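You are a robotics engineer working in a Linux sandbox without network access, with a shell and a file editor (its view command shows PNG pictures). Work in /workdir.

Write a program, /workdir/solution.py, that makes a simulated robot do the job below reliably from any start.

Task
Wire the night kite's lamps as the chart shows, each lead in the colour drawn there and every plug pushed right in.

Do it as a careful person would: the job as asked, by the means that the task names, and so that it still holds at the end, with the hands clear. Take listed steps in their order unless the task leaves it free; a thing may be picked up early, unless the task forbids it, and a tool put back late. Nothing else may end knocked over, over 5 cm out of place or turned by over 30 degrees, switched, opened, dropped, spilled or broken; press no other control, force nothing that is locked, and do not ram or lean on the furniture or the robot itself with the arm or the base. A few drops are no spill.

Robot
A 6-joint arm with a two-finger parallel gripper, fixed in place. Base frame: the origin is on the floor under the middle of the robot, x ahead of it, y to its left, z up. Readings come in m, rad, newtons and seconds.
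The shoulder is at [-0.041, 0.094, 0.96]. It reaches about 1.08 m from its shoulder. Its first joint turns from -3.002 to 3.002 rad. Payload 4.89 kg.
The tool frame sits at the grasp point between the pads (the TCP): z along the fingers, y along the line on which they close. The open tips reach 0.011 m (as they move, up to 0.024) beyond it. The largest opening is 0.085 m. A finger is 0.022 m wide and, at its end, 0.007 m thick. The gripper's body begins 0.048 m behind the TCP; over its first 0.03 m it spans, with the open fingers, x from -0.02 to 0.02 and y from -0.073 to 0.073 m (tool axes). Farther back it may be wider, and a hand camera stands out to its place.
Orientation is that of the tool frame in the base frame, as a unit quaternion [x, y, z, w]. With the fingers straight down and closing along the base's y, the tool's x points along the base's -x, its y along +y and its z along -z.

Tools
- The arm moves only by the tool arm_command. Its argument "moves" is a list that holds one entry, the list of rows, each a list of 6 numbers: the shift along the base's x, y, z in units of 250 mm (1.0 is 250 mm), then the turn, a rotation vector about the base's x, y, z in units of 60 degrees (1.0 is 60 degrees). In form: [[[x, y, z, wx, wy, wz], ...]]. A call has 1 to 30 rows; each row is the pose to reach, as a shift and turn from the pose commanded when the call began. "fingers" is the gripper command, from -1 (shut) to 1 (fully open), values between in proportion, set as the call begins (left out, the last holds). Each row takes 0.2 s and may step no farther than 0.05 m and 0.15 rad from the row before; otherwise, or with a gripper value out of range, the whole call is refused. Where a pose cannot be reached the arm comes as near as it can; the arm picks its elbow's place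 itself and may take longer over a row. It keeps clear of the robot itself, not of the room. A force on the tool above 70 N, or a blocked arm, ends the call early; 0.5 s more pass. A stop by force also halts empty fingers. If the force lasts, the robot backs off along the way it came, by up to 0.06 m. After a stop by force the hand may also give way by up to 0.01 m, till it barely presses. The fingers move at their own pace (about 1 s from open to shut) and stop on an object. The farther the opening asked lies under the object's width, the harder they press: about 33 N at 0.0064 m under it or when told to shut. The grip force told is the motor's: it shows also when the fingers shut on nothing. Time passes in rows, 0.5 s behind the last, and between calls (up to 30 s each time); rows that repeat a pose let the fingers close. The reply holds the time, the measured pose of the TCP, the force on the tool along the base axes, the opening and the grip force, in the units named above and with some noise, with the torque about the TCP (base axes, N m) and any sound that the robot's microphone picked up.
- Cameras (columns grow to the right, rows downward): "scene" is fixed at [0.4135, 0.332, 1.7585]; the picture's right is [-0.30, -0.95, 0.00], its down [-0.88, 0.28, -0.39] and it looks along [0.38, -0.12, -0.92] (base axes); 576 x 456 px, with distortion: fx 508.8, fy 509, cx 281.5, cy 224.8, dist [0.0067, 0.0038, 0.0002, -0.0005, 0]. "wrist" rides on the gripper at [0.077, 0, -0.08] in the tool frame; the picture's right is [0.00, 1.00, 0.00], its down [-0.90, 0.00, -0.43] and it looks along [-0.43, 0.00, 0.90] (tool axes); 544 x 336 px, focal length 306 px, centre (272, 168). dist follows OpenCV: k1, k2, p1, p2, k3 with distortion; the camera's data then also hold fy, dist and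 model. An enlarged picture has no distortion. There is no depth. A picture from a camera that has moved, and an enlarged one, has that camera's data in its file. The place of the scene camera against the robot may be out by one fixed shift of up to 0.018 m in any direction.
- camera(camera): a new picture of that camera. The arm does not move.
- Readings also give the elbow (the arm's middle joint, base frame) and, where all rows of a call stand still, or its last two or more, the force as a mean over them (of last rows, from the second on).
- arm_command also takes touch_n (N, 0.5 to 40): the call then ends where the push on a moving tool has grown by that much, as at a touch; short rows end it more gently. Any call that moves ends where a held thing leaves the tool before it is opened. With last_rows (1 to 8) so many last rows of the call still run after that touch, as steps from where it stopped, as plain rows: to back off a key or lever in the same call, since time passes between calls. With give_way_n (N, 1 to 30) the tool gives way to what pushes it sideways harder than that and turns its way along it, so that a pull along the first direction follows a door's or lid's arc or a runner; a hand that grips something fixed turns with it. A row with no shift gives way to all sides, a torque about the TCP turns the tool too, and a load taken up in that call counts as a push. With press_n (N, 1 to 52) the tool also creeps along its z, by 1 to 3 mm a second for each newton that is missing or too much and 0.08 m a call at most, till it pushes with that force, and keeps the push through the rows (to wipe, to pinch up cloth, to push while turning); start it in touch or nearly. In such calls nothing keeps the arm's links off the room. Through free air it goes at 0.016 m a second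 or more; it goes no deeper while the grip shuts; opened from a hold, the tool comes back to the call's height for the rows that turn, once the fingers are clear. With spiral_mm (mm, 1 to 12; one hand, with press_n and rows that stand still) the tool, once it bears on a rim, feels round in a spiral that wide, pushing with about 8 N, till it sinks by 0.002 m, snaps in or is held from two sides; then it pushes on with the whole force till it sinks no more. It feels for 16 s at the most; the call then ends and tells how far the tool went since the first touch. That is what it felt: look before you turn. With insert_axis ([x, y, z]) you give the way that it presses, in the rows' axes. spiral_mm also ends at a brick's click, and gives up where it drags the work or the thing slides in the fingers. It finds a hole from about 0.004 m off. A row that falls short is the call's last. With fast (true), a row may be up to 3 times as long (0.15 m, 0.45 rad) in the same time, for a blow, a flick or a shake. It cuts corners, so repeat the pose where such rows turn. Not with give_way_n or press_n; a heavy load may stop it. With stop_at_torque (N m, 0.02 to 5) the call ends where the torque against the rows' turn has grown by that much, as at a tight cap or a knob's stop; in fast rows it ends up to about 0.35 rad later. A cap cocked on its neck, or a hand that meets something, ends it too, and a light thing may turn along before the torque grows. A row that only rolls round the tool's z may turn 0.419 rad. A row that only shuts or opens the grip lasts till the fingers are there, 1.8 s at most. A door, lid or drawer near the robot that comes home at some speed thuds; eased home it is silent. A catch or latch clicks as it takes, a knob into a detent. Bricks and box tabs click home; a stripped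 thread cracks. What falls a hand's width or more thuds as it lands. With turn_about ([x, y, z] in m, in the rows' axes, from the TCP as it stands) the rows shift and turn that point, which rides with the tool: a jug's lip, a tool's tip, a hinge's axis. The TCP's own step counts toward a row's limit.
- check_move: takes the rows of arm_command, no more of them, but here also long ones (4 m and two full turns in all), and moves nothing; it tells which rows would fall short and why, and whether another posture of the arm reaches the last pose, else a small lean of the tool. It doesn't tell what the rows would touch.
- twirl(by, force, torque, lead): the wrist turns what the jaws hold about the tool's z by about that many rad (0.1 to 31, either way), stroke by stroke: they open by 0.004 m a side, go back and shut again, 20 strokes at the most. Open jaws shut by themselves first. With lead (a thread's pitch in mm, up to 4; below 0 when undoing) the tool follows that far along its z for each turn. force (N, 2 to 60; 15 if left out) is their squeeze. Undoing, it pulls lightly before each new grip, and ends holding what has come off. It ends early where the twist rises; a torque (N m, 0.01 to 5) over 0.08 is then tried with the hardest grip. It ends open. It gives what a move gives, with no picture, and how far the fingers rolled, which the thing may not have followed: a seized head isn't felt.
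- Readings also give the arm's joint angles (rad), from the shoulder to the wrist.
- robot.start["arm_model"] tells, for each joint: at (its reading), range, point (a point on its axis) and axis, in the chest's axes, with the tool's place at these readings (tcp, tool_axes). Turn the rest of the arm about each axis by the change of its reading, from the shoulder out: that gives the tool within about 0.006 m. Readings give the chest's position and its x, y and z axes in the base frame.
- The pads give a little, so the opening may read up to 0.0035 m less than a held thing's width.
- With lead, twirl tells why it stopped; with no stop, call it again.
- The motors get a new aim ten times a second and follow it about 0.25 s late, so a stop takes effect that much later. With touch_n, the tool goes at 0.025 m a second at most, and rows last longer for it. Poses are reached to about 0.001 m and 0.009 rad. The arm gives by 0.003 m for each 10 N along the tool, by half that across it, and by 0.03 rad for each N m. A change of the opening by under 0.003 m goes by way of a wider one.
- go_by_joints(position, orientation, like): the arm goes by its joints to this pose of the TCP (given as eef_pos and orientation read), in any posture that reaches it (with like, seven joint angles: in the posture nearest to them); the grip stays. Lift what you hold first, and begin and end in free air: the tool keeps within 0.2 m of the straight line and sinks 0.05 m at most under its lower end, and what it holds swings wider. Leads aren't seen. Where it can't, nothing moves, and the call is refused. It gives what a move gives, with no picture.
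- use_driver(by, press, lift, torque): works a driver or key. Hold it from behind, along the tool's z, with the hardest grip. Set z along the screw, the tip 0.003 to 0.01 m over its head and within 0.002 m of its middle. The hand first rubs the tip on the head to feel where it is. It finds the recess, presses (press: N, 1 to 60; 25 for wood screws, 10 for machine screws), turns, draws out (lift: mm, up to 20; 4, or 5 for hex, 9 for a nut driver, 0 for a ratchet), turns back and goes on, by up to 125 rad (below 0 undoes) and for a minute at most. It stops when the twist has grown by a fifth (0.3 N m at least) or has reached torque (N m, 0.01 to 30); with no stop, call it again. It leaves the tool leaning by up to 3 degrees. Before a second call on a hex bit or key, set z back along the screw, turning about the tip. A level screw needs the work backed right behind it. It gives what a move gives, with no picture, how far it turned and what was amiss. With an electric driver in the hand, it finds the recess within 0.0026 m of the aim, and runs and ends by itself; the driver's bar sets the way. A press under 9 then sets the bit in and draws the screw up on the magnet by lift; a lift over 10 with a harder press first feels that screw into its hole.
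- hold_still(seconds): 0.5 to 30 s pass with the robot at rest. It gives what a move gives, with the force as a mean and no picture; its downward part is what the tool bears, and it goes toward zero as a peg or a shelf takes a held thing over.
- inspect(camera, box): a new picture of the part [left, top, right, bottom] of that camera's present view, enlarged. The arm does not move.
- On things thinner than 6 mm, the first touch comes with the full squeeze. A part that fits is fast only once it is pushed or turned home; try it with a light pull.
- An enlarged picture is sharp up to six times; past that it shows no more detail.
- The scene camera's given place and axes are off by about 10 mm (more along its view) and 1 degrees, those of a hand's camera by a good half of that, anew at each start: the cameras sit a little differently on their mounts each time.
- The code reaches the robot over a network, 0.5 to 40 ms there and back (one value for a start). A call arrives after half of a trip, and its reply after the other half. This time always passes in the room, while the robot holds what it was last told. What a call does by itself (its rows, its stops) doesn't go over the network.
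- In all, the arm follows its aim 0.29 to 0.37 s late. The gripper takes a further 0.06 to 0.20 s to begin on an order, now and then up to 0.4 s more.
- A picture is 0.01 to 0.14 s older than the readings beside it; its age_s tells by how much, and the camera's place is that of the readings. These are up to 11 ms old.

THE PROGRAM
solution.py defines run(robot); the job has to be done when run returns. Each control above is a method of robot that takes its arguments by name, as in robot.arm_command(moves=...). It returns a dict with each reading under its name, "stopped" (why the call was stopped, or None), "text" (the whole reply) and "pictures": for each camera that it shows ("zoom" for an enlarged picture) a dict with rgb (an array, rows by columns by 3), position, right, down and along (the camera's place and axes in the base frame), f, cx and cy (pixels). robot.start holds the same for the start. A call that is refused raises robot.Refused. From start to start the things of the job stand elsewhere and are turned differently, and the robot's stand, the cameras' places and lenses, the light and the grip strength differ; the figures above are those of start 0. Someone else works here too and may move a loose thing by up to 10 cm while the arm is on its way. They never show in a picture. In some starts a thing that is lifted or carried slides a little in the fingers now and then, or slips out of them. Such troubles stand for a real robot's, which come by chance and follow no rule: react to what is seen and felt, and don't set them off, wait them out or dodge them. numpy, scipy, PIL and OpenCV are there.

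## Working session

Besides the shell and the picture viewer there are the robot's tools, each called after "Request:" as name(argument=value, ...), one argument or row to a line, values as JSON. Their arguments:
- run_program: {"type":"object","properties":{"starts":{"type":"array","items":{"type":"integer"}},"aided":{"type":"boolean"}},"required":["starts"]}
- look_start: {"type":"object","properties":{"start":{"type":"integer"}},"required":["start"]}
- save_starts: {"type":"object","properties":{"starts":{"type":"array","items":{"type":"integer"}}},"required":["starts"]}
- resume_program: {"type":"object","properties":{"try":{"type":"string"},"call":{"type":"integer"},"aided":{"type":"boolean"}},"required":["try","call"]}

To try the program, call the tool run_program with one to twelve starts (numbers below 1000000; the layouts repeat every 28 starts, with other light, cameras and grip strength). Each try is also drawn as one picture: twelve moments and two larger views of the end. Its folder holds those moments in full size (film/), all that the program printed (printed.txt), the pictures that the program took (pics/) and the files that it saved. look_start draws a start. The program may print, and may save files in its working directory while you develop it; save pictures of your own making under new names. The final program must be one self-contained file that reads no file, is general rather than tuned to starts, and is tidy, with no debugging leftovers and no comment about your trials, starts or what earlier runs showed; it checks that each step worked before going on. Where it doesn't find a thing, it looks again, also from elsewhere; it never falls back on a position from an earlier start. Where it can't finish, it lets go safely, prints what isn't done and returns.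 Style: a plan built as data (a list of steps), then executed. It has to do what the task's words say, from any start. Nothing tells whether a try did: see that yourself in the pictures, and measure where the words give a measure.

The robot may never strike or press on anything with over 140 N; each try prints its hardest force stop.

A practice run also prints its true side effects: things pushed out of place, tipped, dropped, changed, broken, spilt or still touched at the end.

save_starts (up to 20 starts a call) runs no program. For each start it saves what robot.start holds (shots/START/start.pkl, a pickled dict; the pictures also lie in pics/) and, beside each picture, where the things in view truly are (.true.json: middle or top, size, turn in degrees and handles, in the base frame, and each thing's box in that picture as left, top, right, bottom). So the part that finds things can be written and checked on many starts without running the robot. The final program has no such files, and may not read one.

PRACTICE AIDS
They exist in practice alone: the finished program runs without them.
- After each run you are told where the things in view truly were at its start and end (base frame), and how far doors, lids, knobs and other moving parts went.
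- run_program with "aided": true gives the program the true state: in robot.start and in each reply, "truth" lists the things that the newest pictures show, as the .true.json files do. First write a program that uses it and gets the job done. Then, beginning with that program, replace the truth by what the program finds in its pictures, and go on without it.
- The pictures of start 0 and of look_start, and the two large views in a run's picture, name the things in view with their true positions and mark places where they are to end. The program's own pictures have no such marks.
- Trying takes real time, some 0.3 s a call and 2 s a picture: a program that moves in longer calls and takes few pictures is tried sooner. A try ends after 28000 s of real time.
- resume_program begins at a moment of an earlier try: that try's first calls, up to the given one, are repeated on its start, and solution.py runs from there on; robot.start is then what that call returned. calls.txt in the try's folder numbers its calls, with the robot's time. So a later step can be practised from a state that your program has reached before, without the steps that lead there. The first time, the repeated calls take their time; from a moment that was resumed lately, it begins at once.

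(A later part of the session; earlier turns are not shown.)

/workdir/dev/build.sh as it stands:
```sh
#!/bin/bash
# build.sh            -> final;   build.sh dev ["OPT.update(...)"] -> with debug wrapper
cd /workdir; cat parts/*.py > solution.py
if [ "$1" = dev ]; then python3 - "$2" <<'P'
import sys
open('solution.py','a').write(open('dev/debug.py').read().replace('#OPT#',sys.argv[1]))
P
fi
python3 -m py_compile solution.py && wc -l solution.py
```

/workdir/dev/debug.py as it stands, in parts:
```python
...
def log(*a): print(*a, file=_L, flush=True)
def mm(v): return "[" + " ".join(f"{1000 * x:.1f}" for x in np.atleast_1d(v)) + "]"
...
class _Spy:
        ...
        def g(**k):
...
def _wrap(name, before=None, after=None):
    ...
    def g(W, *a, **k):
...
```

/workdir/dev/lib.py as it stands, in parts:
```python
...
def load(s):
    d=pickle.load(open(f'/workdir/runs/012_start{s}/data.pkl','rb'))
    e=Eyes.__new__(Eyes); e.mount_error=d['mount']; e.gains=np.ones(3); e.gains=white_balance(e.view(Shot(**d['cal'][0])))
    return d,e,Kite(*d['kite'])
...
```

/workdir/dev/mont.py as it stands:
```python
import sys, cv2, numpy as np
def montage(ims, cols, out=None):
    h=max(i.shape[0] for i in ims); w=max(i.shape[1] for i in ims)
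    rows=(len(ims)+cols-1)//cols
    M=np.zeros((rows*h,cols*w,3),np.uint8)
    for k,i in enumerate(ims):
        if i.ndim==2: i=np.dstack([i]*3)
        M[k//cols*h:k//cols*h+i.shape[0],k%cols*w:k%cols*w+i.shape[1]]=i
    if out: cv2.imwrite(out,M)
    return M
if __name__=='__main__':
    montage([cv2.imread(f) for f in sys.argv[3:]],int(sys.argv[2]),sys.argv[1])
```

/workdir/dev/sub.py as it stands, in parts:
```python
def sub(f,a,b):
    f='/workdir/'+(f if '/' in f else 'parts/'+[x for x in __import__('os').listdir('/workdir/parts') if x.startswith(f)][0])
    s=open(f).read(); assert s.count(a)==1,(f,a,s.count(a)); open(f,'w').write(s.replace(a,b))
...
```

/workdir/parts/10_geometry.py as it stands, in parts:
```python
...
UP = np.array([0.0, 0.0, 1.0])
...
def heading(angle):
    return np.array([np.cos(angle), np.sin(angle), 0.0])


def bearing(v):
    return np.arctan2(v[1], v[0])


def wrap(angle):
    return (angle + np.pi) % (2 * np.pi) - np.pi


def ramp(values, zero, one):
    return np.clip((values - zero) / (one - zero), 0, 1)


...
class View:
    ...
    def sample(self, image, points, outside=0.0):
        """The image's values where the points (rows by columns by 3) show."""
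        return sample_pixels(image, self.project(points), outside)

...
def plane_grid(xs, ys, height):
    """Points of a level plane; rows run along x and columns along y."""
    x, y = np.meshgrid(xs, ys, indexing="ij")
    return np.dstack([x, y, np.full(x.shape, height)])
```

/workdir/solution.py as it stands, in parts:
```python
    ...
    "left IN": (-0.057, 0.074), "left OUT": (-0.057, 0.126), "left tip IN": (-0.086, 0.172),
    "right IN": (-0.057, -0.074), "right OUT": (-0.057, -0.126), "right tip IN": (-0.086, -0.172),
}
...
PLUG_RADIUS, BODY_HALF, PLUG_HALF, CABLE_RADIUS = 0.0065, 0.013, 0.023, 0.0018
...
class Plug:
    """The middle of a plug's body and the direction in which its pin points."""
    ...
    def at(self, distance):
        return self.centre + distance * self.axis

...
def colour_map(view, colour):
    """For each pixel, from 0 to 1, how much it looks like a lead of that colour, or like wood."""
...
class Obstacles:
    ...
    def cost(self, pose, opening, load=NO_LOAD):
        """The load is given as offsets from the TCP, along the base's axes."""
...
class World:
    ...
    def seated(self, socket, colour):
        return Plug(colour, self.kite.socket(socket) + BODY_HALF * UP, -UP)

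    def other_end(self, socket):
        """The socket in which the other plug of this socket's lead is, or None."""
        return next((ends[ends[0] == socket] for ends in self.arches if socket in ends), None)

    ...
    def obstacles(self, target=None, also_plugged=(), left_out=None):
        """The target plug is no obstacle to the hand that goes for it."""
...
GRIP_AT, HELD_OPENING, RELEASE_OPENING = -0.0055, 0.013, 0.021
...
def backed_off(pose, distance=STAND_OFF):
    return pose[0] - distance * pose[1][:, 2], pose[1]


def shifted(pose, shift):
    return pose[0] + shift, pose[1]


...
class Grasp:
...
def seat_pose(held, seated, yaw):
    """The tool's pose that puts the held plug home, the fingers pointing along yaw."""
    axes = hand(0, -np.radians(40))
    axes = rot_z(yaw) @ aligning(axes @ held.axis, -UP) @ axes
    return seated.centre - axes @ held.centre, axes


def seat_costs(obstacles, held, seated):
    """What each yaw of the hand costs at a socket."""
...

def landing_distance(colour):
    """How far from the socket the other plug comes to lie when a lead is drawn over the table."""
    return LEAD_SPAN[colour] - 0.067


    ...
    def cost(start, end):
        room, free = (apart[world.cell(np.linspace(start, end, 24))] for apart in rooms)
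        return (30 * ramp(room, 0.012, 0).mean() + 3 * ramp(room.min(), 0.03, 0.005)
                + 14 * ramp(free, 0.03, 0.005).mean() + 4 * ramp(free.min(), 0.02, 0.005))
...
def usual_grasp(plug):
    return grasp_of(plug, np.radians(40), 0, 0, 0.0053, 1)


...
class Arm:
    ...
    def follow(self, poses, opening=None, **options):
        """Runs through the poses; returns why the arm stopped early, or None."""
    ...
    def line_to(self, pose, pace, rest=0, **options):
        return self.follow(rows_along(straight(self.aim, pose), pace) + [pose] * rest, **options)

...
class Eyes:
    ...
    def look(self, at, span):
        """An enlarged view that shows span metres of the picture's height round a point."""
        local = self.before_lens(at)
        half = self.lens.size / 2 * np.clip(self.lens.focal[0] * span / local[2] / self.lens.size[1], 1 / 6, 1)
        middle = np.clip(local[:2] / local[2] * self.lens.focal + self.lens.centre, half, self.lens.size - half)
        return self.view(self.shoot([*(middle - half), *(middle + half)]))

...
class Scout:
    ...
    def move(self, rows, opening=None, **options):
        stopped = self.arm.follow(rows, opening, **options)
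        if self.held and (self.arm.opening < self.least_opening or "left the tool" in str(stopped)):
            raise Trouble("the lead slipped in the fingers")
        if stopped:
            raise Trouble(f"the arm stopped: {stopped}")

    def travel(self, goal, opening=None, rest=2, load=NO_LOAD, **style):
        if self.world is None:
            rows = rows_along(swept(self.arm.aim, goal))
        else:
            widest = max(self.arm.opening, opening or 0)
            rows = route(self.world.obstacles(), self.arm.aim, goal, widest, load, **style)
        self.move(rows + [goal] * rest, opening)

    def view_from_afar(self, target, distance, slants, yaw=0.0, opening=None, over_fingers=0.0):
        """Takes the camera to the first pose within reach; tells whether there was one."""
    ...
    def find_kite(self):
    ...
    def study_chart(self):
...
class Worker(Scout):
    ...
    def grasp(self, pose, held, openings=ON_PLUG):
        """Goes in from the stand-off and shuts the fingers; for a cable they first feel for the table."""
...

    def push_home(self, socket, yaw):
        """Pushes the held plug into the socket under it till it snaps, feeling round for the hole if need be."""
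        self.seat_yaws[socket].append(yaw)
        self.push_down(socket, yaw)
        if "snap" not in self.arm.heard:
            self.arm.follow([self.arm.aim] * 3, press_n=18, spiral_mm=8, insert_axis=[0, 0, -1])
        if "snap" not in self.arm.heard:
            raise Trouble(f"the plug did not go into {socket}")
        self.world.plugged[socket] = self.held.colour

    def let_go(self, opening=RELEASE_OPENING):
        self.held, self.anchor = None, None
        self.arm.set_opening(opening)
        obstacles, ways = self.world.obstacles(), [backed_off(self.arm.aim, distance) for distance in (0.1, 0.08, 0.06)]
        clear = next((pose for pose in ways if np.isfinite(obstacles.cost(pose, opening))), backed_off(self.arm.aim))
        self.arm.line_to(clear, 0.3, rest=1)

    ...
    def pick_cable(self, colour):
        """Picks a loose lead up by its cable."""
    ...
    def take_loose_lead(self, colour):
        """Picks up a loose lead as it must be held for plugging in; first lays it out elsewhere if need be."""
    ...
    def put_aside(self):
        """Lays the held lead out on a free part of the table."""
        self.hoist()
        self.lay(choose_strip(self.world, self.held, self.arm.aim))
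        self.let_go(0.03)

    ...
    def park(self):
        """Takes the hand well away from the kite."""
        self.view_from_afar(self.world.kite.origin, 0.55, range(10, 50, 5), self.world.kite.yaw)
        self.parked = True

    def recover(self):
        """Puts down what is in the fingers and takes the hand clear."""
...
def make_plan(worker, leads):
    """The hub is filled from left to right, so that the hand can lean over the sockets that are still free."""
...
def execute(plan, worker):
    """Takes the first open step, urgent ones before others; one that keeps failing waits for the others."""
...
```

```bash
cd /workdir && cat dev/sub.py && python - <<'E'
exec(open('/workdir/dev/sub.py').read())
sub('45','''def landing_distance(colour):''','''def brushing(obstacles, held, seated_pose):
    """Rows that take the pin round a socket, just over its box, in a spiral as wide as there is room for."""
    middle = shifted(seated_pose, (PLUG_HALF - BODY_HALF + 0.0005) * UP)
    pin = np.array([middle[1] @ held.at(PLUG_HALF) + 0.003 * (UP + heading(angle)) for angle in range(6)])
    rows = []
    for turns in np.arange(0, 3.5, 0.06):
        offset = min(0.002 + 0.004 * turns, 0.012) * heading(2 * np.pi * turns)
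        tries = (shifted(middle, share * offset + 0.004 * ramp(turns, 0.6, 0) * UP) for share in np.linspace(1, 0, 7))
        rows.append(next((row for row in tries if np.isfinite(obstacles.cost(row, HELD_OPENING, pin))), middle))
    return rows


def landing_distance(colour):''')
sub('60','''    def push_home(self, socket, yaw):
        """Pushes the held plug into the socket under it till it snaps, feeling round for the hole if need be."""
''','''    def brush_round(self, socket, yaw):
        """Pushes cables away from the socket with the held plug's pin, so that none gets under the plug."""
        pose = seat_pose(self.held, self.world.seated(socket, self.held.colour), yaw)
        self.arm.follow(brushing(self.world.obstacles(), self.held, pose), touch_n=10)
        self.arm.line_to(shifted(pose, 0.014 * UP), 0.1, rest=1)

    def push_home(self, socket, yaw):
        """Pushes the held plug into the socket under it till it snaps, feeling round for the hole if need be."""
        if self.seat_yaws[socket]:
            self.brush_round(socket, yaw)
''')
E
cat > dev/exp_b.py <<'E'


# ======== EXPERIMENT: provoke (a) a lead that circles by itself, (b) a cable over socket C
import random
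def _mid(W, name):
    W.robot.camera(camera="scene"); return np.array([t["centre"] for t in W.robot.truth if t["name"] == name])
def moving(W):
    a = _mid(W, "green lead"); W.robot.hold_still(seconds=2); b = _mid(W, "green lead")
    d = np.abs(a - b).max() if a.shape == b.shape and len(a) else -1; log(f"   #{W.robot.n} green moves {d * 1000:.1f}", b.tolist()); return d > 0.004
def turn_in_place(W, socket, by):
    plug = W.world.seated(socket, W.world.plugged[socket]); held = usual_grasp(Plug(plug.colour, np.zeros(3), heading(0)))[1]
    costs = seat_costs(W.world.obstacles(left_out=socket), held, plug); ys = np.array(list(costs)); cs = np.array(list(costs.values()))
    way = bearing(W.world.kite.socket(W.world.other_end(socket)) - plug.centre)
    opts = [(cs[(ys >= min(y, y + by) - .01) & (ys <= max(y, y + by) + .01)].max() + 2 * abs(wrap(y + by / 2 - way)), y) for y in ys if ys[0] <= y + by <= ys[-1]]
    c, y = min(opts); log(f"   turn {socket} from {np.degrees(y):.0f} by {np.degrees(by):.0f} cost {c:.1f}")
    pose = seat_pose(held, plug, y); W.travel(backed_off(pose, 0.07), RELEASE_OPENING); W.grasp(pose, held)
    W.move([seat_pose(W.held, plug, v) for v in np.linspace(y, y + by, 14)]); W.let_go()
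def near_socket(W, socket, tag):
    spot = W.world.kite.socket(socket); ds = []
    for k, (yaw, slants) in enumerate([(0, [5, 12]), (60, [40, 35, 30])]):
        W.view_from_afar(spot, 0.3, slants, np.radians(yaw), 0.02, 0.15); v = W.eyes.look(spot + [-.01, .01, .01], 0.14)
        cv2.imwrite(f"c_{tag}_{k}.jpg", v.rgb[::-1, ::-1, ::-1])
        o = np.arange(-.009, .0091, .0005); g = plane_grid(o, o, .002); r = np.hypot(g[..., 0], g[..., 1])
        ds.append(r[(v.sample(colour_map(v, "white"), spot + g) > .7) & (abs(r - .0035) > .0008)].min(initial=.02))
    log(f"   #{W.robot.n} cable to {socket}", mm(ds)); return max(ds) < 0.0065
def _run(R):
    W = R.W = Worker(R); W.find_kite(); leads = W.study_chart(); plan = make_plan(W, leads); rng = random.Random()
    if np.abs(W.world.kite.origin[:2] - [.731, .230]).max() < .004:
        W.park(); moving(W); W.mishaps["yellow"] = 0; W.take_loose_lead("yellow"); W.put_aside(); W.park()
        for k in range(4):
            if moving(W): break
            try:
                W.pick_cable("green"); W.arm.line_to(shifted(W.arm.aim, rng.uniform(.04, .1) * UP), .4); W.let_go(.03)
            except Trouble: W.recover()
            W.park()
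        else:
            if not moving(W): return
        log("!! SPINS"); R.hold_still(seconds=10)
        if moving(W) and "remedy" in globals(): remedy(W, plan)
        return
    execute([s for s in plan if " B" in s.title], W)
    socket, by = rng.choice([("right IN", 1.2), ("right IN", -1.2), ("B", 1.2), ("B", -1.2)])
    for k in range(6):
        turn_in_place(W, socket, by)
        if near_socket(W, "C", k): break
    else: return
    log("!! COVERED"); execute([s for s in plan if "yellow" in s.title], W); near_socket(W, "C", 9)
_wrap("brush_round", lambda W, s, y: s, lambda W, o, s, y: f"F{W.arm.reading['contact_force']}")
E
dev/build.sh dev "OPT.update(snaps=False, grips=False)"; cat dev/exp_b.py >> solution.py; python -m py_compile solution.py; grep -n "def ramp" -A3 parts/10_geometry.py; python -c "
import json;k=json.load(open('dev/kitexy.json'));print([s for s,v in k.items() if abs(v[0]-.731)<.006 and abs(v[1]-.230)<.006])"
```

```text
def sub(f,a,b):
    f='/workdir/'+(f if '/' in f else 'parts/'+[x for x in __import__('os').listdir('/workdir/parts') if x.startswith(f)][0])
    s=open(f).read(); assert s.count(a)==1,(f,a,s.count(a)); open(f,'w').write(s.replace(a,b))
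def between(f,a,b,new):
    """replace from the start of a up to (not including) b"""
    f='/workdir/'+(f if '/' in f else 'parts/'+[x for x in __import__('os').listdir('/workdir/parts') if x.startswith(f)][0])
    s=open(f).read(); assert s.count(a)==1,(f,a,s.count(a)); i=s.index(a); j=s.index(b,i) if b else len(s); open(f,'w').write(s[:i]+new+s[j:])
2065 solution.py
67:def ramp(values, zero, one):
68-    return np.clip((values - zero) / (one - zero), 0, 1)
69-
70-
['4', '7']
```

Request:
run_program(
  starts=[1015,1043,1071,1099,1008,1009,1010,1011,1013,1014,1020,1023],
  aided=true,
)

```text
start 1015: the program ran to its end; ended at 329 s after 154 calls; force stops 0; side effects: none; picture: runs/034_start1015/film.png
truly, at the start (base frame, m): red lead middle [0.739, -0.058, 0.742]; red plug middle [0.711, 0.009, 0.746], turned 146.0 degrees; red plug middle [0.752, 0.013, 0.746], turned 82.0 degrees; yellow lead middle [0.651, 0.614, 0.744]; yellow plug middle [0.596, 0.561, 0.746], turned -30.0 degrees; yellow plug middle [0.632, 0.541, 0.746], turned -31.0 degrees; white lead middle [0.684, -0.175, 0.742]; white plug middle [0.634, -0.114, 0.746], turned -172.0 degrees; white plug middle [0.673, -0.097, 0.746], turned 64.0 degrees; white lead middle [0.706, 0.51, 0.742]; white plug middle [0.706, 0.431, 0.746], turned 78.0 degrees; white plug middle [0.747, 0.442, 0.746], turned 174.0 degrees; green lead middle [0.824, -0.161, 0.742]; green plug middle [0.771, -0.121, 0.746], turned -165.0 degrees; green plug middle [0.805, -0.097, 0.746], turned 60.0 degrees; green lead middle [0.699, 0.637, 0.743]
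truly, at the end (base frame, m): red lead middle [0.793, -0.026, 0.742]; red plug middle [0.729, 0.007, 0.747], turned 60.0 degrees; red plug middle [0.747, 0.024, 0.747], turned -160.0 degrees; yellow lead middle [0.768, 0.048, 0.749]; yellow plug middle [0.702, -0.041, 0.75], turned -75.0 degrees; white lead middle [0.684, -0.175, 0.742]; white plug middle [0.634, -0.114, 0.746], turned -172.0 degrees; white plug middle [0.673, -0.097, 0.746], turned 64.0 degrees; white lead middle [0.707, 0.51, 0.742]; white plug middle [0.706, 0.431, 0.747], turned 129.0 degrees; white plug middle [0.747, 0.442, 0.747], turned 176.0 degrees; green lead middle [0.862, -0.204, 0.743]; green plug middle [0.794, -0.204, 0.748], turned 15.0 degrees; green plug middle [0.822, -0.141, 0.747], turned 56.0 degrees; green lead middle [0.704, 0.629, 0.748]; green plug middle [0.695, 0.573, 0.747], turned -27.0 degrees

start 1043: the program ran to its end; ended at 341 s after 154 calls; force stops 0; side effects: none; picture: runs/034_start1043/film.png
truly, at the start (base frame, m): red lead middle [0.739, -0.058, 0.742]; red plug middle [0.711, 0.009, 0.746], turned 146.0 degrees; red plug middle [0.752, 0.013, 0.746], turned 82.0 degrees; yellow lead middle [0.651, 0.614, 0.744]; yellow plug middle [0.596, 0.561, 0.746], turned -30.0 degrees; yellow plug middle [0.632, 0.541, 0.746], turned -31.0 degrees; white lead middle [0.684, -0.175, 0.742]; white plug middle [0.634, -0.114, 0.746], turned -172.0 degrees; white plug middle [0.673, -0.097, 0.746], turned 64.0 degrees; white lead middle [0.706, 0.51, 0.742]; white plug middle [0.706, 0.431, 0.746], turned 78.0 degrees; white plug middle [0.747, 0.442, 0.746], turned 174.0 degrees; green lead middle [0.824, -0.161, 0.742]; green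 plug middle [0.771, -0.121, 0.746], turned -165.0 degrees; green plug middle [0.805, -0.097, 0.746], turned 60.0 degrees; green lead middle [0.699, 0.637, 0.743]
truly, at the end (base frame, m): red lead middle [0.814, -0.001, 0.742]; red plug middle [0.742, 0.006, 0.747], turned 102.0 degrees; red plug middle [0.755, 0.034, 0.747], turned -109.0 degrees; yellow lead middle [0.776, 0.032, 0.751]; yellow plug middle [0.898, 0.045, 0.747], turned 76.0 degrees; yellow plug middle [0.7, -0.039, 0.747], turned -167.0 degrees; white lead middle [0.684, -0.175, 0.742]; white plug middle [0.634, -0.114, 0.746], turned -172.0 degrees; white plug middle [0.673, -0.097, 0.746], turned 64.0 degrees; white lead middle [0.706, 0.51, 0.742]; white plug middle [0.706, 0.431, 0.746], turned 85.0 degrees; white plug middle [0.747, 0.442, 0.746], turned 174.0 degrees; green lead middle [0.861, -0.149, 0.743]; green plug middle [0.788, -0.122, 0.747], turned -132.0 degrees; green plug middle [0.853, -0.083, 0.748], turned -100.0 degrees; green lead middle [0.652, 0.654, 0.76]

start 1071: the program ran to its end; ended at 322 s after 154 calls; force stops 0; side effects: none; picture: runs/034_start1071/film.png
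truly, at the start (base frame, m): red lead middle [0.739, -0.058, 0.742]; red plug middle [0.711, 0.009, 0.746], turned 146.0 degrees; red plug middle [0.752, 0.013, 0.746], turned 82.0 degrees; yellow lead middle [0.651, 0.614, 0.744]; yellow plug middle [0.596, 0.561, 0.746], turned -30.0 degrees; yellow plug middle [0.632, 0.541, 0.746], turned -31.0 degrees; white lead middle [0.684, -0.175, 0.742]; white plug middle [0.634, -0.114, 0.746], turned -172.0 degrees; white plug middle [0.673, -0.097, 0.746], turned 64.0 degrees; white lead middle [0.706, 0.51, 0.742]; white plug middle [0.706, 0.431, 0.746], turned 78.0 degrees; white plug middle [0.747, 0.442, 0.746], turned 174.0 degrees; green lead middle [0.824, -0.161, 0.742]; green plug middle [0.771, -0.121, 0.746], turned -165.0 degrees; green plug middle [0.805, -0.097, 0.746], turned 60.0 degrees; green lead middle [0.699, 0.637, 0.743]
truly, at the end (base frame, m): red lead middle [0.744, -0.047, 0.742]; red plug middle [0.736, 0.024, 0.747], turned 148.0 degrees; red plug middle [0.761, 0.018, 0.747], turned 3.0 degrees; yellow lead middle [0.774, 0.009, 0.752]; yellow plug middle [0.704, -0.074, 0.752], turned -102.0 degrees; yellow plug middle [0.892, 0.04, 0.747], turned -7.0 degrees; white lead middle [0.684, -0.175, 0.742]; white plug middle [0.634, -0.114, 0.746], turned -172.0 degrees; white plug middle [0.673, -0.097, 0.746], turned 64.0 degrees; white lead middle [0.707, 0.51, 0.742]; white plug middle [0.706, 0.431, 0.747], turned 120.0 degrees; white plug middle [0.747, 0.442, 0.747], turned 176.0 degrees; green lead middle [0.859, -0.176, 0.753]; green plug middle [0.801, -0.146, 0.747], turned 35.0 degrees; green plug middle [0.835, -0.114, 0.752], turned 3.0 degrees; green lead middle [0.699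, 0.633, 0.748]

start 1099: the program ran to its end; ended at 327 s after 153 calls; force stops 0; side effects: none; picture: runs/034_start1099/film.png
truly, at the start (base frame, m): red lead middle [0.739, -0.058, 0.742]; red plug middle [0.711, 0.009, 0.746], turned 146.0 degrees; red plug middle [0.752, 0.013, 0.746], turned 82.0 degrees; yellow lead middle [0.651, 0.614, 0.744]; yellow plug middle [0.596, 0.561, 0.746], turned -30.0 degrees; yellow plug middle [0.632, 0.541, 0.746], turned -31.0 degrees; white lead middle [0.684, -0.175, 0.742]; white plug middle [0.634, -0.114, 0.746], turned -172.0 degrees; white plug middle [0.673, -0.097, 0.746], turned 64.0 degrees; white lead middle [0.706, 0.51, 0.742]; white plug middle [0.706, 0.431, 0.746], turned 78.0 degrees; white plug middle [0.747, 0.442, 0.746], turned 174.0 degrees; green lead middle [0.824, -0.161, 0.742]; green plug middle [0.771, -0.121, 0.746], turned -165.0 degrees; green plug middle [0.805, -0.097, 0.746], turned 60.0 degrees; green lead middle [0.699, 0.637, 0.743]
truly, at the end (base frame, m): red lead middle [0.743, -0.052, 0.742]; red plug middle [0.727, 0.02, 0.747], turned 163.0 degrees; red plug middle [0.755, 0.013, 0.747], turned 10.0 degrees; yellow lead middle [0.775, 0.011, 0.751]; yellow plug middle [0.705, -0.073, 0.752], turned -96.0 degrees; yellow plug middle [0.891, 0.043, 0.747], turned 90.0 degrees; white lead middle [0.684, -0.175, 0.742]; white plug middle [0.634, -0.114, 0.746], turned -172.0 degrees; white plug middle [0.673, -0.097, 0.746], turned 64.0 degrees; white lead middle [0.707, 0.51, 0.742]; white plug middle [0.706, 0.431, 0.747], turned 142.0 degrees; white plug middle [0.747, 0.442, 0.747], turned 176.0 degrees; green lead middle [0.819,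 -0.186, 0.743]; green plug middle [0.769, -0.146, 0.747], turned -15.0 degrees; green plug middle [0.811, -0.114, 0.747], turned -4.0 degrees; green lead middle [0.716, 0.626, 0.748]

start 1008: the program ran to its end; ended at 401 s after 145 calls; force stops 0; side effects: none; picture: runs/034_start1008/film.png
truly, at the start (base frame, m): red lead middle [0.894, 0.061, 0.742]; red plug middle [0.875, 0.13, 0.746], turned 138.0 degrees; red plug middle [0.917, 0.129, 0.746], turned 75.0 degrees; yellow lead middle [0.754, 0.607, 0.742]; yellow plug middle [0.769, 0.544, 0.746], turned 19.0 degrees; yellow plug middle [0.81, 0.551, 0.746], turned -178.0 degrees; white lead middle [0.739, -0.027, 0.742]; white plug middle [0.686, 0.032, 0.746], turned -169.0 degrees; white plug middle [0.724, 0.05, 0.746], turned 67.0 degrees; white lead middle [0.858, 0.628, 0.742]; white plug middle [0.883, 0.553, 0.746], turned 73.0 degrees; white plug middle [0.918, 0.576, 0.746], turned -162.0 degrees; green lead middle [0.819, 0.006, 0.742]; green plug middle [0.81, 0.072, 0.746], turned 150.0 degrees; green plug middle [0.851, 0.064, 0.746], turned 14.0 degrees; green lead middle [0.745, 0.717, 0.742]
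truly, at the end (base frame, m): red lead middle [0.744, 0.397, 0.809]; red plug middle [0.787, 0.468, 0.754], turned 76.0 degrees; red plug middle [0.701, 0.331, 0.776], turned -37.0 degrees; yellow lead middle [0.919, 0.31, 0.768]; yellow plug middle [0.869, 0.341, 0.775], turned 137.0 degrees; yellow plug middle [0.917, 0.209, 0.747], turned -32.0 degrees; white lead middle [0.771, 0.276, 0.791]; white plug middle [0.781, 0.314, 0.775], turned 162.0 degrees; white plug middle [0.724, 0.256, 0.775], turned -10.0 degrees; white lead middle [0.858, 0.628, 0.742]; white plug middle [0.883, 0.553, 0.746], turned 73.0 degrees; white plug middle [0.918, 0.576, 0.746], turned -162.0 degrees; green lead middle [0.819, 0.006, 0.742]; green plug middle [0.81, 0.072, 0.746], turned 150.0 degrees; green plug middle [0.851, 0.064, 0.746], turned 14.0 degrees; green lead middle [0.745, 0.717, 0.742]

start 1009: the program ran to its end; ended at 307 s after 104 calls; force stops 0; side effects: night red lead is still touched; picture: runs/034_start1009/film.png
truly, at the start (base frame, m): red lead middle [0.612, 0.109, 0.742]; red plug middle [0.59, 0.177, 0.746], turned 141.0 degrees; red plug middle [0.632, 0.178, 0.746], turned 77.0 degrees; yellow lead middle [0.473, 0.793, 0.742]; yellow plug middle [0.485, 0.717, 0.746], turned 40.0 degrees; yellow plug middle [0.523, 0.735, 0.746], turned -174.0 degrees; white lead middle [0.493, -0.056, 0.742]; white plug middle [0.481, 0.022, 0.746], turned 157.0 degrees; white plug middle [0.523, 0.017, 0.746], turned 33.0 degrees; white lead middle [0.719, 0.746, 0.742]; white plug middle [0.732, 0.668, 0.746], turned 65.0 degrees; white plug middle [0.77, 0.686, 0.746], turned -170.0 degrees; green lead middle [0.567, -0.023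, 0.742]; green plug middle [0.561, 0.044, 0.746], turned 147.0 degrees; green plug middle [0.601, 0.034, 0.746], turned 11.0 degrees; green lead middle [0.594, 0.738, 0.742]
truly, at the end (base frame, m): red lead middle [0.559, 0.381, 0.799]; red plug middle [0.502, 0.38, 0.775], turned -113.0 degrees; red plug middle [0.581, 0.428, 0.775], turned 40.0 degrees; yellow lead middle [0.473, 0.793, 0.742]; yellow plug middle [0.485, 0.717, 0.746], turned 40.0 degrees; yellow plug middle [0.523, 0.735, 0.746], turned -174.0 degrees; white lead middle [0.572, 0.317, 0.793]; white plug middle [0.524, 0.306, 0.775], turned -1.0 degrees; white plug middle [0.581, 0.363, 0.775], turned 118.0 degrees; white lead middle [0.719, 0.746, 0.742]; white plug middle [0.732, 0.668, 0.746], turned 65.0 degrees; white plug middle [0.77, 0.686, 0.746], turned -170.0 degrees; green lead middle [0.567, -0.023, 0.742]; green plug middle [0.561, 0.044, 0.746], turned 147.0 degrees; green plug middle [0.601, 0.034, 0.746], turned 11.0 degrees; green lead middle [0.594, 0.738, 0.742]
ce
    pose = seat_pose(held, plug, y); W.travel(backed_off(pose, 0.07), RELEASE_OPENING); W.grasp(pose, held)
                                                                                        ~~~~~~~^^^^^^^^^^^^
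  File "solution.py", line 1562, in grasp
    raise Trouble("the fingers met something on their way to a lead")
<run_path>.Trouble: the fingers met something on their way to a lead

start 1010: the program ran to its end; ended at 395 s after 154 calls; force stops 1, the hardest at 70 N; side effects: night white lead is still touched; picture: runs/034_start1010/film.png
truly, at the start (base frame, m): red lead middle [0.788, 0.024, 0.742]; red plug middle [0.746, 0.082, 0.746], turned 158.0 degrees; red plug middle [0.786, 0.096, 0.746], turned 109.0 degrees; yellow lead middle [0.63, 0.607, 0.742]; yellow plug middle [0.582, 0.552, 0.746], turned -22.0 degrees; yellow plug middle [0.617, 0.53, 0.746], turned 138.0 degrees; white lead middle [0.537, -0.056, 0.742]; white plug middle [0.522, 0.021, 0.746], turned 161.0 degrees; white plug middle [0.563, 0.018, 0.746], turned 37.0 degrees; white lead middle [0.788, 0.645, 0.742]; white plug middle [0.781, 0.567, 0.746], turned 50.0 degrees; white plug middle [0.822, 0.574, 0.746], turned 175.0 degrees; green lead middle [0.664, -0.079, 0.742]; green plug middle [0.658, -0.013, 0.746], turned 147.0 degrees; green plug middle [0.699, -0.022, 0.746], turned 11.0 degrees; green lead middle [0.714, 0.682, 0.742]
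truly, at the end (base frame, m): red lead middle [0.559, 0.408, 0.785]; red plug middle [0.596, 0.508, 0.752], turned -180.0 degrees; red plug middle [0.551, 0.331, 0.777], turned -40.0 degrees; yellow lead middle [0.63, 0.607, 0.742]; yellow plug middle [0.582, 0.552, 0.746], turned -24.0 degrees; yellow plug middle [0.619, 0.529, 0.746], turned 136.0 degrees; white lead middle [0.614, 0.303, 0.798]; white plug middle [0.631, 0.314, 0.775], turned 165.0 degrees; white plug middle [0.574, 0.257, 0.776], turned -7.0 degrees; white lead middle [0.788, 0.645, 0.742]; white plug middle [0.781, 0.567, 0.746], turned 50.0 degrees; white plug middle [0.822, 0.574, 0.746], turned 175.0 degrees; green lead middle [0.664, -0.079, 0.742]; green plug middle [0.658, -0.013, 0.746], turned 147.0 degrees; green plug middle [0.699, -0.022, 0.746], turned 11.0 degrees; green lead middle [0.714, 0.682, 0.742]
 by)
    ~~~~~~~~~~~~~^^^^^^^^^^^^^^^
  File "solution.py", line 2082, in turn_in_place
    W.move([seat_pose(W.held, plug, v) for v in np.linspace(y, y + by, 14)]); W.let_go()
    ~~~~~~^^^^^^^^^^^^^^^^^^^^^^^^^^^^^^^^^^^^^^^^^^^^^^^^^^^^^^^^^^^^^^^^^^
  File "solution.py", line 1368, in move
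    raise Trouble("the lead slipped in the fingers")
<run_path>.Trouble: the lead slipped in the fingers

start 1011: the program ran to its end; ended at 592 s after 217 calls; force stops 0; side effects: none; picture: runs/034_start1011/film.png
truly, at the start (base frame, m): red lead middle [0.761, 0.08, 0.742]; red plug middle [0.718, 0.138, 0.746], turned 160.0 degrees; red plug middle [0.757, 0.152, 0.746], turned 110.0 degrees; yellow lead middle [0.732, 0.615, 0.742]; yellow plug middle [0.675, 0.563, 0.746], turned -17.0 degrees; yellow plug middle [0.711, 0.541, 0.746], turned 129.0 degrees; white lead middle [0.546, -0.072, 0.742]; white plug middle [0.554, 0.006, 0.746], turned 144.0 degrees; white plug middle [0.593, -0.009, 0.746], turned 20.0 degrees; white lead middle [0.794, 0.687, 0.742]; white plug middle [0.787, 0.608, 0.746], turned 50.0 degrees; white plug middle [0.829, 0.616, 0.746], turned 175.0 degrees; green lead middle [0.706, -0.017, 0.742]; green plug middle [0.662, 0.033, 0.746], turned -177.0 degrees; green plug middle [0.701, 0.05, 0.746], turned 47.0 degrees; green lead middle [0.689, 0.744, 0.742]
truly, at the end (base frame, m): red lead middle [0.647, 0.373, 0.826]; red plug middle [0.681, 0.378, 0.775], turned 20.0 degrees; red plug middle [0.601, 0.33, 0.775], turned -45.0 degrees; yellow lead middle [0.738, 0.291, 0.796]; yellow plug middle [0.769, 0.341, 0.775], turned 97.0 degrees; yellow plug middle [0.681, 0.282, 0.775], turned -43.0 degrees; white lead middle [0.656, 0.28, 0.798]; white plug middle [0.624, 0.256, 0.776], turned 20.0 degrees; white plug middle [0.681, 0.314, 0.775], turned -82.0 degrees; white lead middle [0.794, 0.687, 0.742]; white plug middle [0.787, 0.608, 0.746], turned 50.0 degrees; white plug middle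 [0.829, 0.616, 0.746], turned 175.0 degrees; green lead middle [0.706, -0.017, 0.742]; green plug middle [0.662, 0.033, 0.746], turned -177.0 degrees; green plug middle [0.701, 0.05, 0.746], turned 47.0 degrees; green lead middle [0.689, 0.744, 0.742]

start 1013: the program ran to its end; ended at 392 s after 159 calls; force stops 0; side effects: none; picture: runs/034_start1013/film.png
truly, at the start (base frame, m): red lead middle [0.746, -0.224, 0.742]; red plug middle [0.721, -0.156, 0.746], turned 171.0 degrees; red plug middle [0.763, -0.154, 0.746], turned 80.0 degrees; yellow lead middle [0.598, 0.487, 0.742]; yellow plug middle [0.575, 0.414, 0.746], turned 13.0 degrees; yellow plug middle [0.617, 0.413, 0.746], turned 159.0 degrees; white lead middle [0.579, -0.17, 0.742]; white plug middle [0.525, -0.112, 0.746], turned -168.0 degrees; white plug middle [0.563, -0.092, 0.746], turned 68.0 degrees; white lead middle [0.873, 0.525, 0.742]; white plug middle [0.829, 0.459, 0.746], turned 21.0 degrees; white plug middle [0.868, 0.446, 0.746], turned 146.0 degrees; green lead middle [0.703, -0.118, 0.742]; green plug middle [0.699, -0.052, 0.746], turned 155.0 degrees; green plug middle [0.74, -0.061, 0.746], turned 5.0 degrees; green lead middle [0.729, 0.497, 0.742]
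truly, at the end (base frame, m): red lead middle [0.599, 0.216, 0.832]; red plug middle [0.631, 0.228, 0.775], turned 18.0 degrees; red plug middle [0.551, 0.18, 0.775], turned -39.0 degrees; yellow lead middle [0.598, 0.487, 0.742]; yellow plug middle [0.575, 0.414, 0.746], turned 13.0 degrees; yellow plug middle [0.617, 0.413, 0.746], turned 159.0 degrees; white lead middle [0.583, 0.139, 0.787]; white plug middle [0.631, 0.164, 0.775], turned 166.0 degrees; white plug middle [0.574, 0.107, 0.775], turned -21.0 degrees; white lead middle [0.873, 0.525, 0.742]; white plug middle [0.829, 0.459, 0.746], turned 21.0 degrees; white plug middle [0.868, 0.446, 0.746], turned 146.0 degrees; green lead middle [0.703, -0.118, 0.742]; green plug middle [0.699, -0.052, 0.746], turned 154.0 degrees; green plug middle [0.74, -0.061, 0.746], turned 4.0 degrees; green lead middle [0.729, 0.497, 0.742]

start 1014: the program ran to its end; ended at 409 s after 162 calls; force stops 0; side effects: none; picture: runs/034_start1014/film.png
truly, at the start (base frame, m): red lead middle [0.948, -0.071, 0.742]; red plug middle [0.908, -0.012, 0.746], turned 157.0 degrees; red plug middle [0.948, 0.001, 0.746], turned 107.0 degrees; yellow lead middle [0.575, 0.606, 0.742]; yellow plug middle [0.595, 0.532, 0.746], turned 46.0 degrees; yellow plug middle [0.631, 0.554, 0.746], turned -168.0 degrees; white lead middle [0.73, -0.019, 0.742]; white plug middle [0.683, 0.044, 0.746], turned -173.0 degrees; white plug middle [0.722, 0.059, 0.746], turned 61.0 degrees; white lead middle [0.798, 0.675, 0.742]; white plug middle [0.795, 0.596, 0.746], turned 50.0 degrees; white plug middle [0.836, 0.606, 0.746], turned 179.0 degrees; green lead middle [0.784, 0.015, 0.742]; green plug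 middle [0.785, 0.081, 0.746], turned 140.0 degrees; green plug middle [0.825, 0.067, 0.746], turned 5.0 degrees; green lead middle [0.762, 0.555, 0.742]
truly, at the end (base frame, m): red lead middle [0.656, 0.325, 0.814]; red plug middle [0.684, 0.377, 0.756], turned 52.0 degrees; red plug middle [0.601, 0.281, 0.776], turned -27.0 degrees; yellow lead middle [0.575, 0.606, 0.742]; yellow plug middle [0.595, 0.532, 0.746], turned 46.0 degrees; yellow plug middle [0.631, 0.554, 0.746], turned -168.0 degrees; white lead middle [0.678, 0.226, 0.82]; white plug middle [0.624, 0.206, 0.775], turned -11.0 degrees; white plug middle [0.681, 0.264, 0.775], turned 58.0 degrees; white lead middle [0.798, 0.675, 0.742]; white plug middle [0.795, 0.596, 0.746], turned 50.0 degrees; white plug middle [0.836, 0.606, 0.746], turned 179.0 degrees; green lead middle [0.784, 0.015, 0.742]; green plug middle [0.785, 0.081, 0.746], turned 139.0 degrees; green plug middle [0.825, 0.067, 0.746], turned 5.0 degrees; green lead middle [0.762, 0.555, 0.742]

start 1020: the program ran to its end; ended at 429 s after 176 calls; force stops 0; side effects: none; picture: runs/034_start1020/film.png
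truly, at the start (base frame, m): red lead middle [0.718, -0.108, 0.742]; red plug middle [0.668, -0.056, 0.746], turned 167.0 degrees; red plug middle [0.706, -0.037, 0.746], turned 117.0 degrees; yellow lead middle [0.497, 0.623, 0.742]; yellow plug middle [0.478, 0.549, 0.746], turned 17.0 degrees; yellow plug middle [0.52, 0.55, 0.746], turned 163.0 degrees; white lead middle [0.451, -0.135, 0.742]; white plug middle [0.465, -0.057, 0.746], turned 139.0 degrees; white plug middle [0.503, -0.075, 0.746], turned 14.0 degrees; white lead middle [0.706, 0.573, 0.742]; white plug middle [0.697, 0.495, 0.746], turned 49.0 degrees; white plug middle [0.739, 0.501, 0.746], turned 174.0 degrees; green lead middle [0.541, -0.027, 0.742]; green plug middle [0.51, 0.033, 0.746], turned 169.0 degrees; green plug middle [0.552, 0.039, 0.746], turned 34.0 degrees; green lead middle [0.634, 0.536, 0.742]
truly, at the end (base frame, m): red lead middle [0.555, 0.318, 0.818]; red plug middle [0.581, 0.328, 0.775], turned 1.0 degrees; red plug middle [0.501, 0.28, 0.775], turned -43.0 degrees; yellow lead middle [0.497, 0.623, 0.742]; yellow plug middle [0.478, 0.549, 0.746], turned 17.0 degrees; yellow plug middle [0.52, 0.55, 0.746], turned 163.0 degrees; white lead middle [0.575, 0.226, 0.795]; white plug middle [0.524, 0.206, 0.775], turned -71.0 degrees; white plug middle [0.581, 0.265, 0.777], turned 140.0 degrees; white lead middle [0.706, 0.573, 0.742]; white plug middle [0.697, 0.495, 0.746], turned 49.0 degrees; white plug middle [0.739, 0.501, 0.746], turned 174.0 degrees; green lead middle [0.541, -0.027, 0.742]; green plug middle [0.51, 0.033, 0.746], turned 169.0 degrees; green plug middle [0.552, 0.039, 0.746], turned 34.0 degrees; green lead middle [0.634, 0.536,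 0.742]
Trouble with the red lead from POWER to BATTERY: the grasp missed: the fingers shut to 2.0 mm

start 1023: the program ran to its end; ended at 469 s after 167 calls; force stops 0; side effects: none; picture: runs/034_start1023/film.png
truly, at the start (base frame, m): red lead middle [0.865, -0.094, 0.742]; red plug middle [0.808, -0.049, 0.746], turned 175.0 degrees; red plug middle [0.842, -0.025, 0.746], turned 125.0 degrees; yellow lead middle [0.62, 0.643, 0.743]; yellow plug middle [0.563, 0.591, 0.746], turned 148.0 degrees; yellow plug middle [0.6, 0.571, 0.746], turned 149.0 degrees; white lead middle [0.543, -0.119, 0.742]; white plug middle [0.568, -0.045, 0.746], turned 130.0 degrees; white plug middle [0.603, -0.068, 0.746], turned 6.0 degrees; white lead middle [0.816, 0.646, 0.742]; white plug middle [0.788, 0.572, 0.746], turned 35.0 degrees; white plug middle [0.83, 0.568, 0.746], turned 159.0 degrees; green lead middle [0.686, -0.123, 0.742]; green plug middle [0.679, -0.056, 0.746], turned 148.0 degrees; green plug middle [0.72, -0.065, 0.746], turned 12.0 degrees; green lead middle [0.664, 0.624, 0.744]
truly, at the end (base frame, m): red lead middle [0.645, 0.326, 0.825]; red plug middle [0.681, 0.328, 0.775], turned 39.0 degrees; red plug middle [0.601, 0.28, 0.775], turned -40.0 degrees; yellow lead middle [0.704, 0.284, 0.811]; yellow plug middle [0.681, 0.232, 0.775], turned -113.0 degrees; yellow plug middle [0.769, 0.291, 0.775], turned 82.0 degrees; white lead middle [0.659, 0.218, 0.783]; white plug middle [0.624, 0.206, 0.776], turned -79.0 degrees; white plug middle [0.681, 0.264, 0.775], turned 96.0 degrees; white lead middle [0.816, 0.646, 0.742]; white plug middle [0.788, 0.572, 0.746], turned 35.0 degrees; white plug middle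 [0.83, 0.568, 0.746], turned 159.0 degrees; green lead middle [0.686, -0.123, 0.742]; green plug middle [0.679, -0.056, 0.746], turned 148.0 degrees; green plug middle [0.72, -0.065, 0.746], turned 12.0 degrees; green lead middle [0.667, 0.626, 0.749]
```

```bash
cd /workdir && for s in 1015 1043 1071 1099; do echo == $s; grep -E "green moves|SPINS|!!" runs/034_start$s/log.txt | cut -c1-130; done; for s in 1008 1009 1010 1011 1013 1014 1020 1023; do echo == $s; grep -E "turn |cable to|!!|brush|heard=|mend" runs/034_start$s/log.txt | cut -c1-110 | grep -v "heard=snap" | tr '\n' ';' | sed 's/  */ /g'; echo; done; python - <<'E'
import sys,glob,cv2
sys.path.insert(0,'/workdir/dev')
from mont import montage
import numpy as np
ims=[]
for s in (1008,1010,1011,1013,1014,1020,1023):
    row=[]
    for k in (0,1,2,3,4,5,9):
        f=f'/workdir/runs/034_start{s}/c_{k}_0.jpg'; im=cv2.imread(f)
        im=np.zeros((150,194,3),np.uint8) if im is None else cv2.resize(im[:,55:490],(194,150),interpolation=cv2.INTER_AREA)
        cv2.putText(im,f'{s} {k}',(2,13),0,.45,(255,0,255),1); ims.append(im)
montage(ims,7,'/workdir/v/a.png')
E
```

```text
== 1015
   #21 green moves 0.0 [[0.824, -0.161, 0.742], [0.699, 0.637, 0.743]]
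   #68 green moves 0.0 [[0.824, -0.161, 0.742], [0.704, 0.629, 0.748]]
   #90 green moves 0.0 [[0.843, -0.157, 0.742], [0.704, 0.629, 0.748]]
   #112 green moves 0.0 [[0.857, -0.174, 0.742], [0.704, 0.629, 0.748]]
   #133 green moves 0.0 [[0.857, -0.185, 0.743], [0.704, 0.629, 0.748]]
   #154 green moves 0.0 [[0.862, -0.204, 0.743], [0.704, 0.629, 0.748]]
== 1043
   #21 green moves 0.0 [[0.824, -0.161, 0.742], [0.699, 0.637, 0.743]]
   #67 green moves 0.0 [[0.824, -0.161, 0.742], [0.652, 0.636, 0.742]]
   #89 green moves 0.0 [[0.834, -0.157, 0.742], [0.652, 0.636, 0.742]]
   #110 green moves 0.0 [[0.834, -0.157, 0.742], [0.652, 0.654, 0.76]]
   #132 green moves 0.0 [[0.844, -0.154, 0.743], [0.652, 0.654, 0.76]]
   #154 green moves 0.0 [[0.861, -0.149, 0.743], [0.652, 0.654, 0.76]]
== 1071
   #21 green moves 0.0 [[0.824, -0.161, 0.742], [0.699, 0.637, 0.743]]
   #67 green moves 0.0 [[0.824, -0.161, 0.742], [0.699, 0.633, 0.748]]
   #89 green moves 0.0 [[0.844, -0.154, 0.755], [0.699, 0.633, 0.748]]
   #110 green moves 0.0 [[0.843, -0.179, 0.743], [0.699, 0.633, 0.748]]
   #132 green moves 0.0 [[0.854, -0.177, 0.743], [0.699, 0.633, 0.748]]
   #154 green moves 0.0 [[0.859, -0.176, 0.753], [0.699, 0.633, 0.748]]
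== 1099
   #21 green moves 0.0 [[0.824, -0.161, 0.742], [0.699, 0.637, 0.743]]
   #66 green moves 0.0 [[0.824, -0.161, 0.742], [0.716, 0.626, 0.748]]
   #88 green moves 0.0 [[0.811, -0.173, 0.743], [0.716, 0.626, 0.748]]
   #110 green moves 0.0 [[0.821, -0.17, 0.743], [0.716, 0.626, 0.748]]
   #132 green moves 0.0 [[0.829, -0.167, 0.743], [0.716, 0.626, 0.748]]
   #153 green moves 0.0 [[0.819, -0.186, 0.743], [0.716, 0.626, 0.748]]
== 1008
 turn B from 30 by -69 cost 12.5; #103 heard=pop None F=[0.6, 0.0, -0.1] w=0.0212 ; #107 cable to C [6.5 20.0]; turn B from 30 by -69 cost 12.5; #118 cable to C [0.0 4.5];!! COVERED; #138 heard=None row 9: touch F=[-0.6, -0.5, 2.2] w=0.0132 ; #145 cable to C [0.0 4.5];
== 1009
 turn B from -30 by 69 cost 12.8; #104 heard=None row 5: touch F=[-1.0, 1.3, 2.6] w=0.0204 ;
== 1010
 #88 heard=None row 9: touch F=[-2.3, 1.4, -0.4] w=0.0127 ; turn B from 30 by -69 cost 12.6; #101 heard=pop None F=[0.5, -0.6, 0.9] w=0.0201 ; #105 cable to C [9.0 20.0]; turn B from 30 by -69 cost 12.6; #116 cable to C [20.0 20.0]; turn B from 30 by -69 cost 12.6; #127 cable to C [20.0 20.0]; turn B from 30 by -69 cost 12.6; #138 cable to C [4.5 20.0]; turn B from 30 by -69 cost 12.6; #149 cable to C [20.0 20.0]; turn B from 30 by -69 cost 12.6; #154 heard=None stopped in row 4: the force on the tool passed its limit at 70 N (the readings are from ;
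== 1011
 turn right IN from 110 by -69 cost 11.4; #111 cable to C [8.5 20.0]; turn right IN from 110 by -69 cost 11.4; #122 cable to C [6.0 20.0]; turn right IN from 110 by -69 cost 11.4; #133 cable to C [2.0 7.4]; turn right IN from 110 by -69 cost 11.4; #144 cable to C [1.8 7.1]; turn right IN from 110 by -69 cost 11.4; #155 cable to C [2.2 6.3];!! COVERED; #217 cable to C [7.8 20.0];
== 1013
 turn right IN from 50 by 69 cost 11.7; #104 cable to C [20.0 20.0]; turn right IN from 50 by 69 cost 11.7; #115 cable to C [9.0 20.0]; turn right IN from 50 by 69 cost 11.7; #126 cable to C [20.0 20.0]; turn right IN from 50 by 69 cost 11.7; #137 cable to C [20.0 2.1]; turn right IN from 50 by 69 cost 11.7; #148 cable to C [20.0 2.1]; turn right IN from 50 by 69 cost 11.7; #159 cable to C [20.0 20.0];
== 1014
 turn B from 30 by -69 cost 12.6; #103 heard=pop None F=[-0.5, 1.1, 0.5] w=0.0205 ; #107 cable to C [20.0 9.6]; turn B from 30 by -69 cost 12.6; #118 cable to C [20.0 20.0]; turn B from 30 by -69 cost 12.6; #129 cable to C [5.1 20.0]; turn B from 30 by -69 cost 12.6; #140 cable to C [0.0 11.3]; turn B from 30 by -69 cost 12.6; #151 cable to C [9.0 0.5]; turn B from 30 by -69 cost 12.6; #162 cable to C [20.0 0.5];
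== 1020
!! #48 pick: the grasp missed: the fingers shut to 2.0 mm; turn B from -30 by 69 cost 12.9; #121 cable to C [5.0 20.0]; turn B from -30 by 69 cost 12.9; #132 cable to C [20.0 20.0]; turn B from -30 by 69 cost 12.9; #143 cable to C [20.0 20.0]; turn B from -30 by 69 cost 12.9; #154 cable to C [20.0 20.0]; turn B from -30 by 69 cost 12.9; #165 cable to C [20.0 20.0]; turn B from -30 by 69 cost 12.9; #176 cable to C [20.0 20.0];
== 1023
 turn right IN from 110 by -69 cost 11.4; #106 cable to C [0.5 2.2];!! COVERED; #167 cable to C [7.4 4.3];[ WARN:0@0.069] global loadsave.cpp:275 findDecoder imread_('/workdir/runs/034_start1008/c_2_0.jpg'): can't open/read file: check file path/integrity
[ WARN:0@0.069] global loadsave.cpp:275 findDecoder imread_('/workdir/runs/034_start1008/c_3_0.jpg'): can't open/read file: check file path/integrity
[ WARN:0@0.069] global loadsave.cpp:275 findDecoder imread_('/workdir/runs/034_start1008/c_4_0.jpg'): can't open/read file: check file path/integrity
[ WARN:0@0.069] global loadsave.cpp:275 findDecoder imread_('/workdir/runs/034_start1008/c_5_0.jpg'): can't open/read file: check file path/integrity
[ WARN:0@0.121] global loadsave.cpp:275 findDecoder imread_('/workdir/runs/034_start1010/c_5_0.jpg'): can't open/read file: check file path/integrity
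[ WARN:0@0.121] global loadsave.cpp:275 findDecoder imread_('/workdir/runs/034_start1010/c_9_0.jpg'): can't open/read file: check file path/integrity
[ WARN:0@0.179] global loadsave.cpp:275 findDecoder imread_('/workdir/runs/034_start1011/c_5_0.jpg'): can't open/read file: check file path/integrity
[ WARN:0@0.243] global loadsave.cpp:275 findDecoder imread_('/workdir/runs/034_start1013/c_9_0.jpg'): can't open/read file: check file path/integrity
[ WARN:0@0.305] global loadsave.cpp:275 findDecoder imread_('/workdir/runs/034_start1014/c_9_0.jpg'): can't open/read file: check file path/integrity
[ WARN:0@0.366] global loadsave.cpp:275 findDecoder imread_('/workdir/runs/034_start1020/c_9_0.jpg'): can't open/read file: check file path/integrity
[ WARN:0@0.377] global loadsave.cpp:275 findDecoder imread_('/workdir/runs/034_start1023/c_1_0.jpg'): can't open/read file: check file path/integrity
[ WARN:0@0.377] global loadsave.cpp:275 findDecoder imread_('/workdir/runs/034_start1023/c_2_0.jpg'): can't open/read file: check file path/integrity
[ WARN:0@0.377] global loadsave.cpp:275 findDecoder imread_('/workdir/runs/034_start1023/c_3_0.jpg'): can't open/read file: check file path/integrity
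[ WARN:0@0.377] global loadsave.cpp:275 findDecoder imread_('/workdir/runs/034_start1023/c_4_0.jpg'): can't open/read file: check file path/integrity
[ WARN:0@0.377] global loadsave.cpp:275 findDecoder imread_('/workdir/runs/034_start1023/c_5_0.jpg'): can't open/read file: check file path/integrity
```

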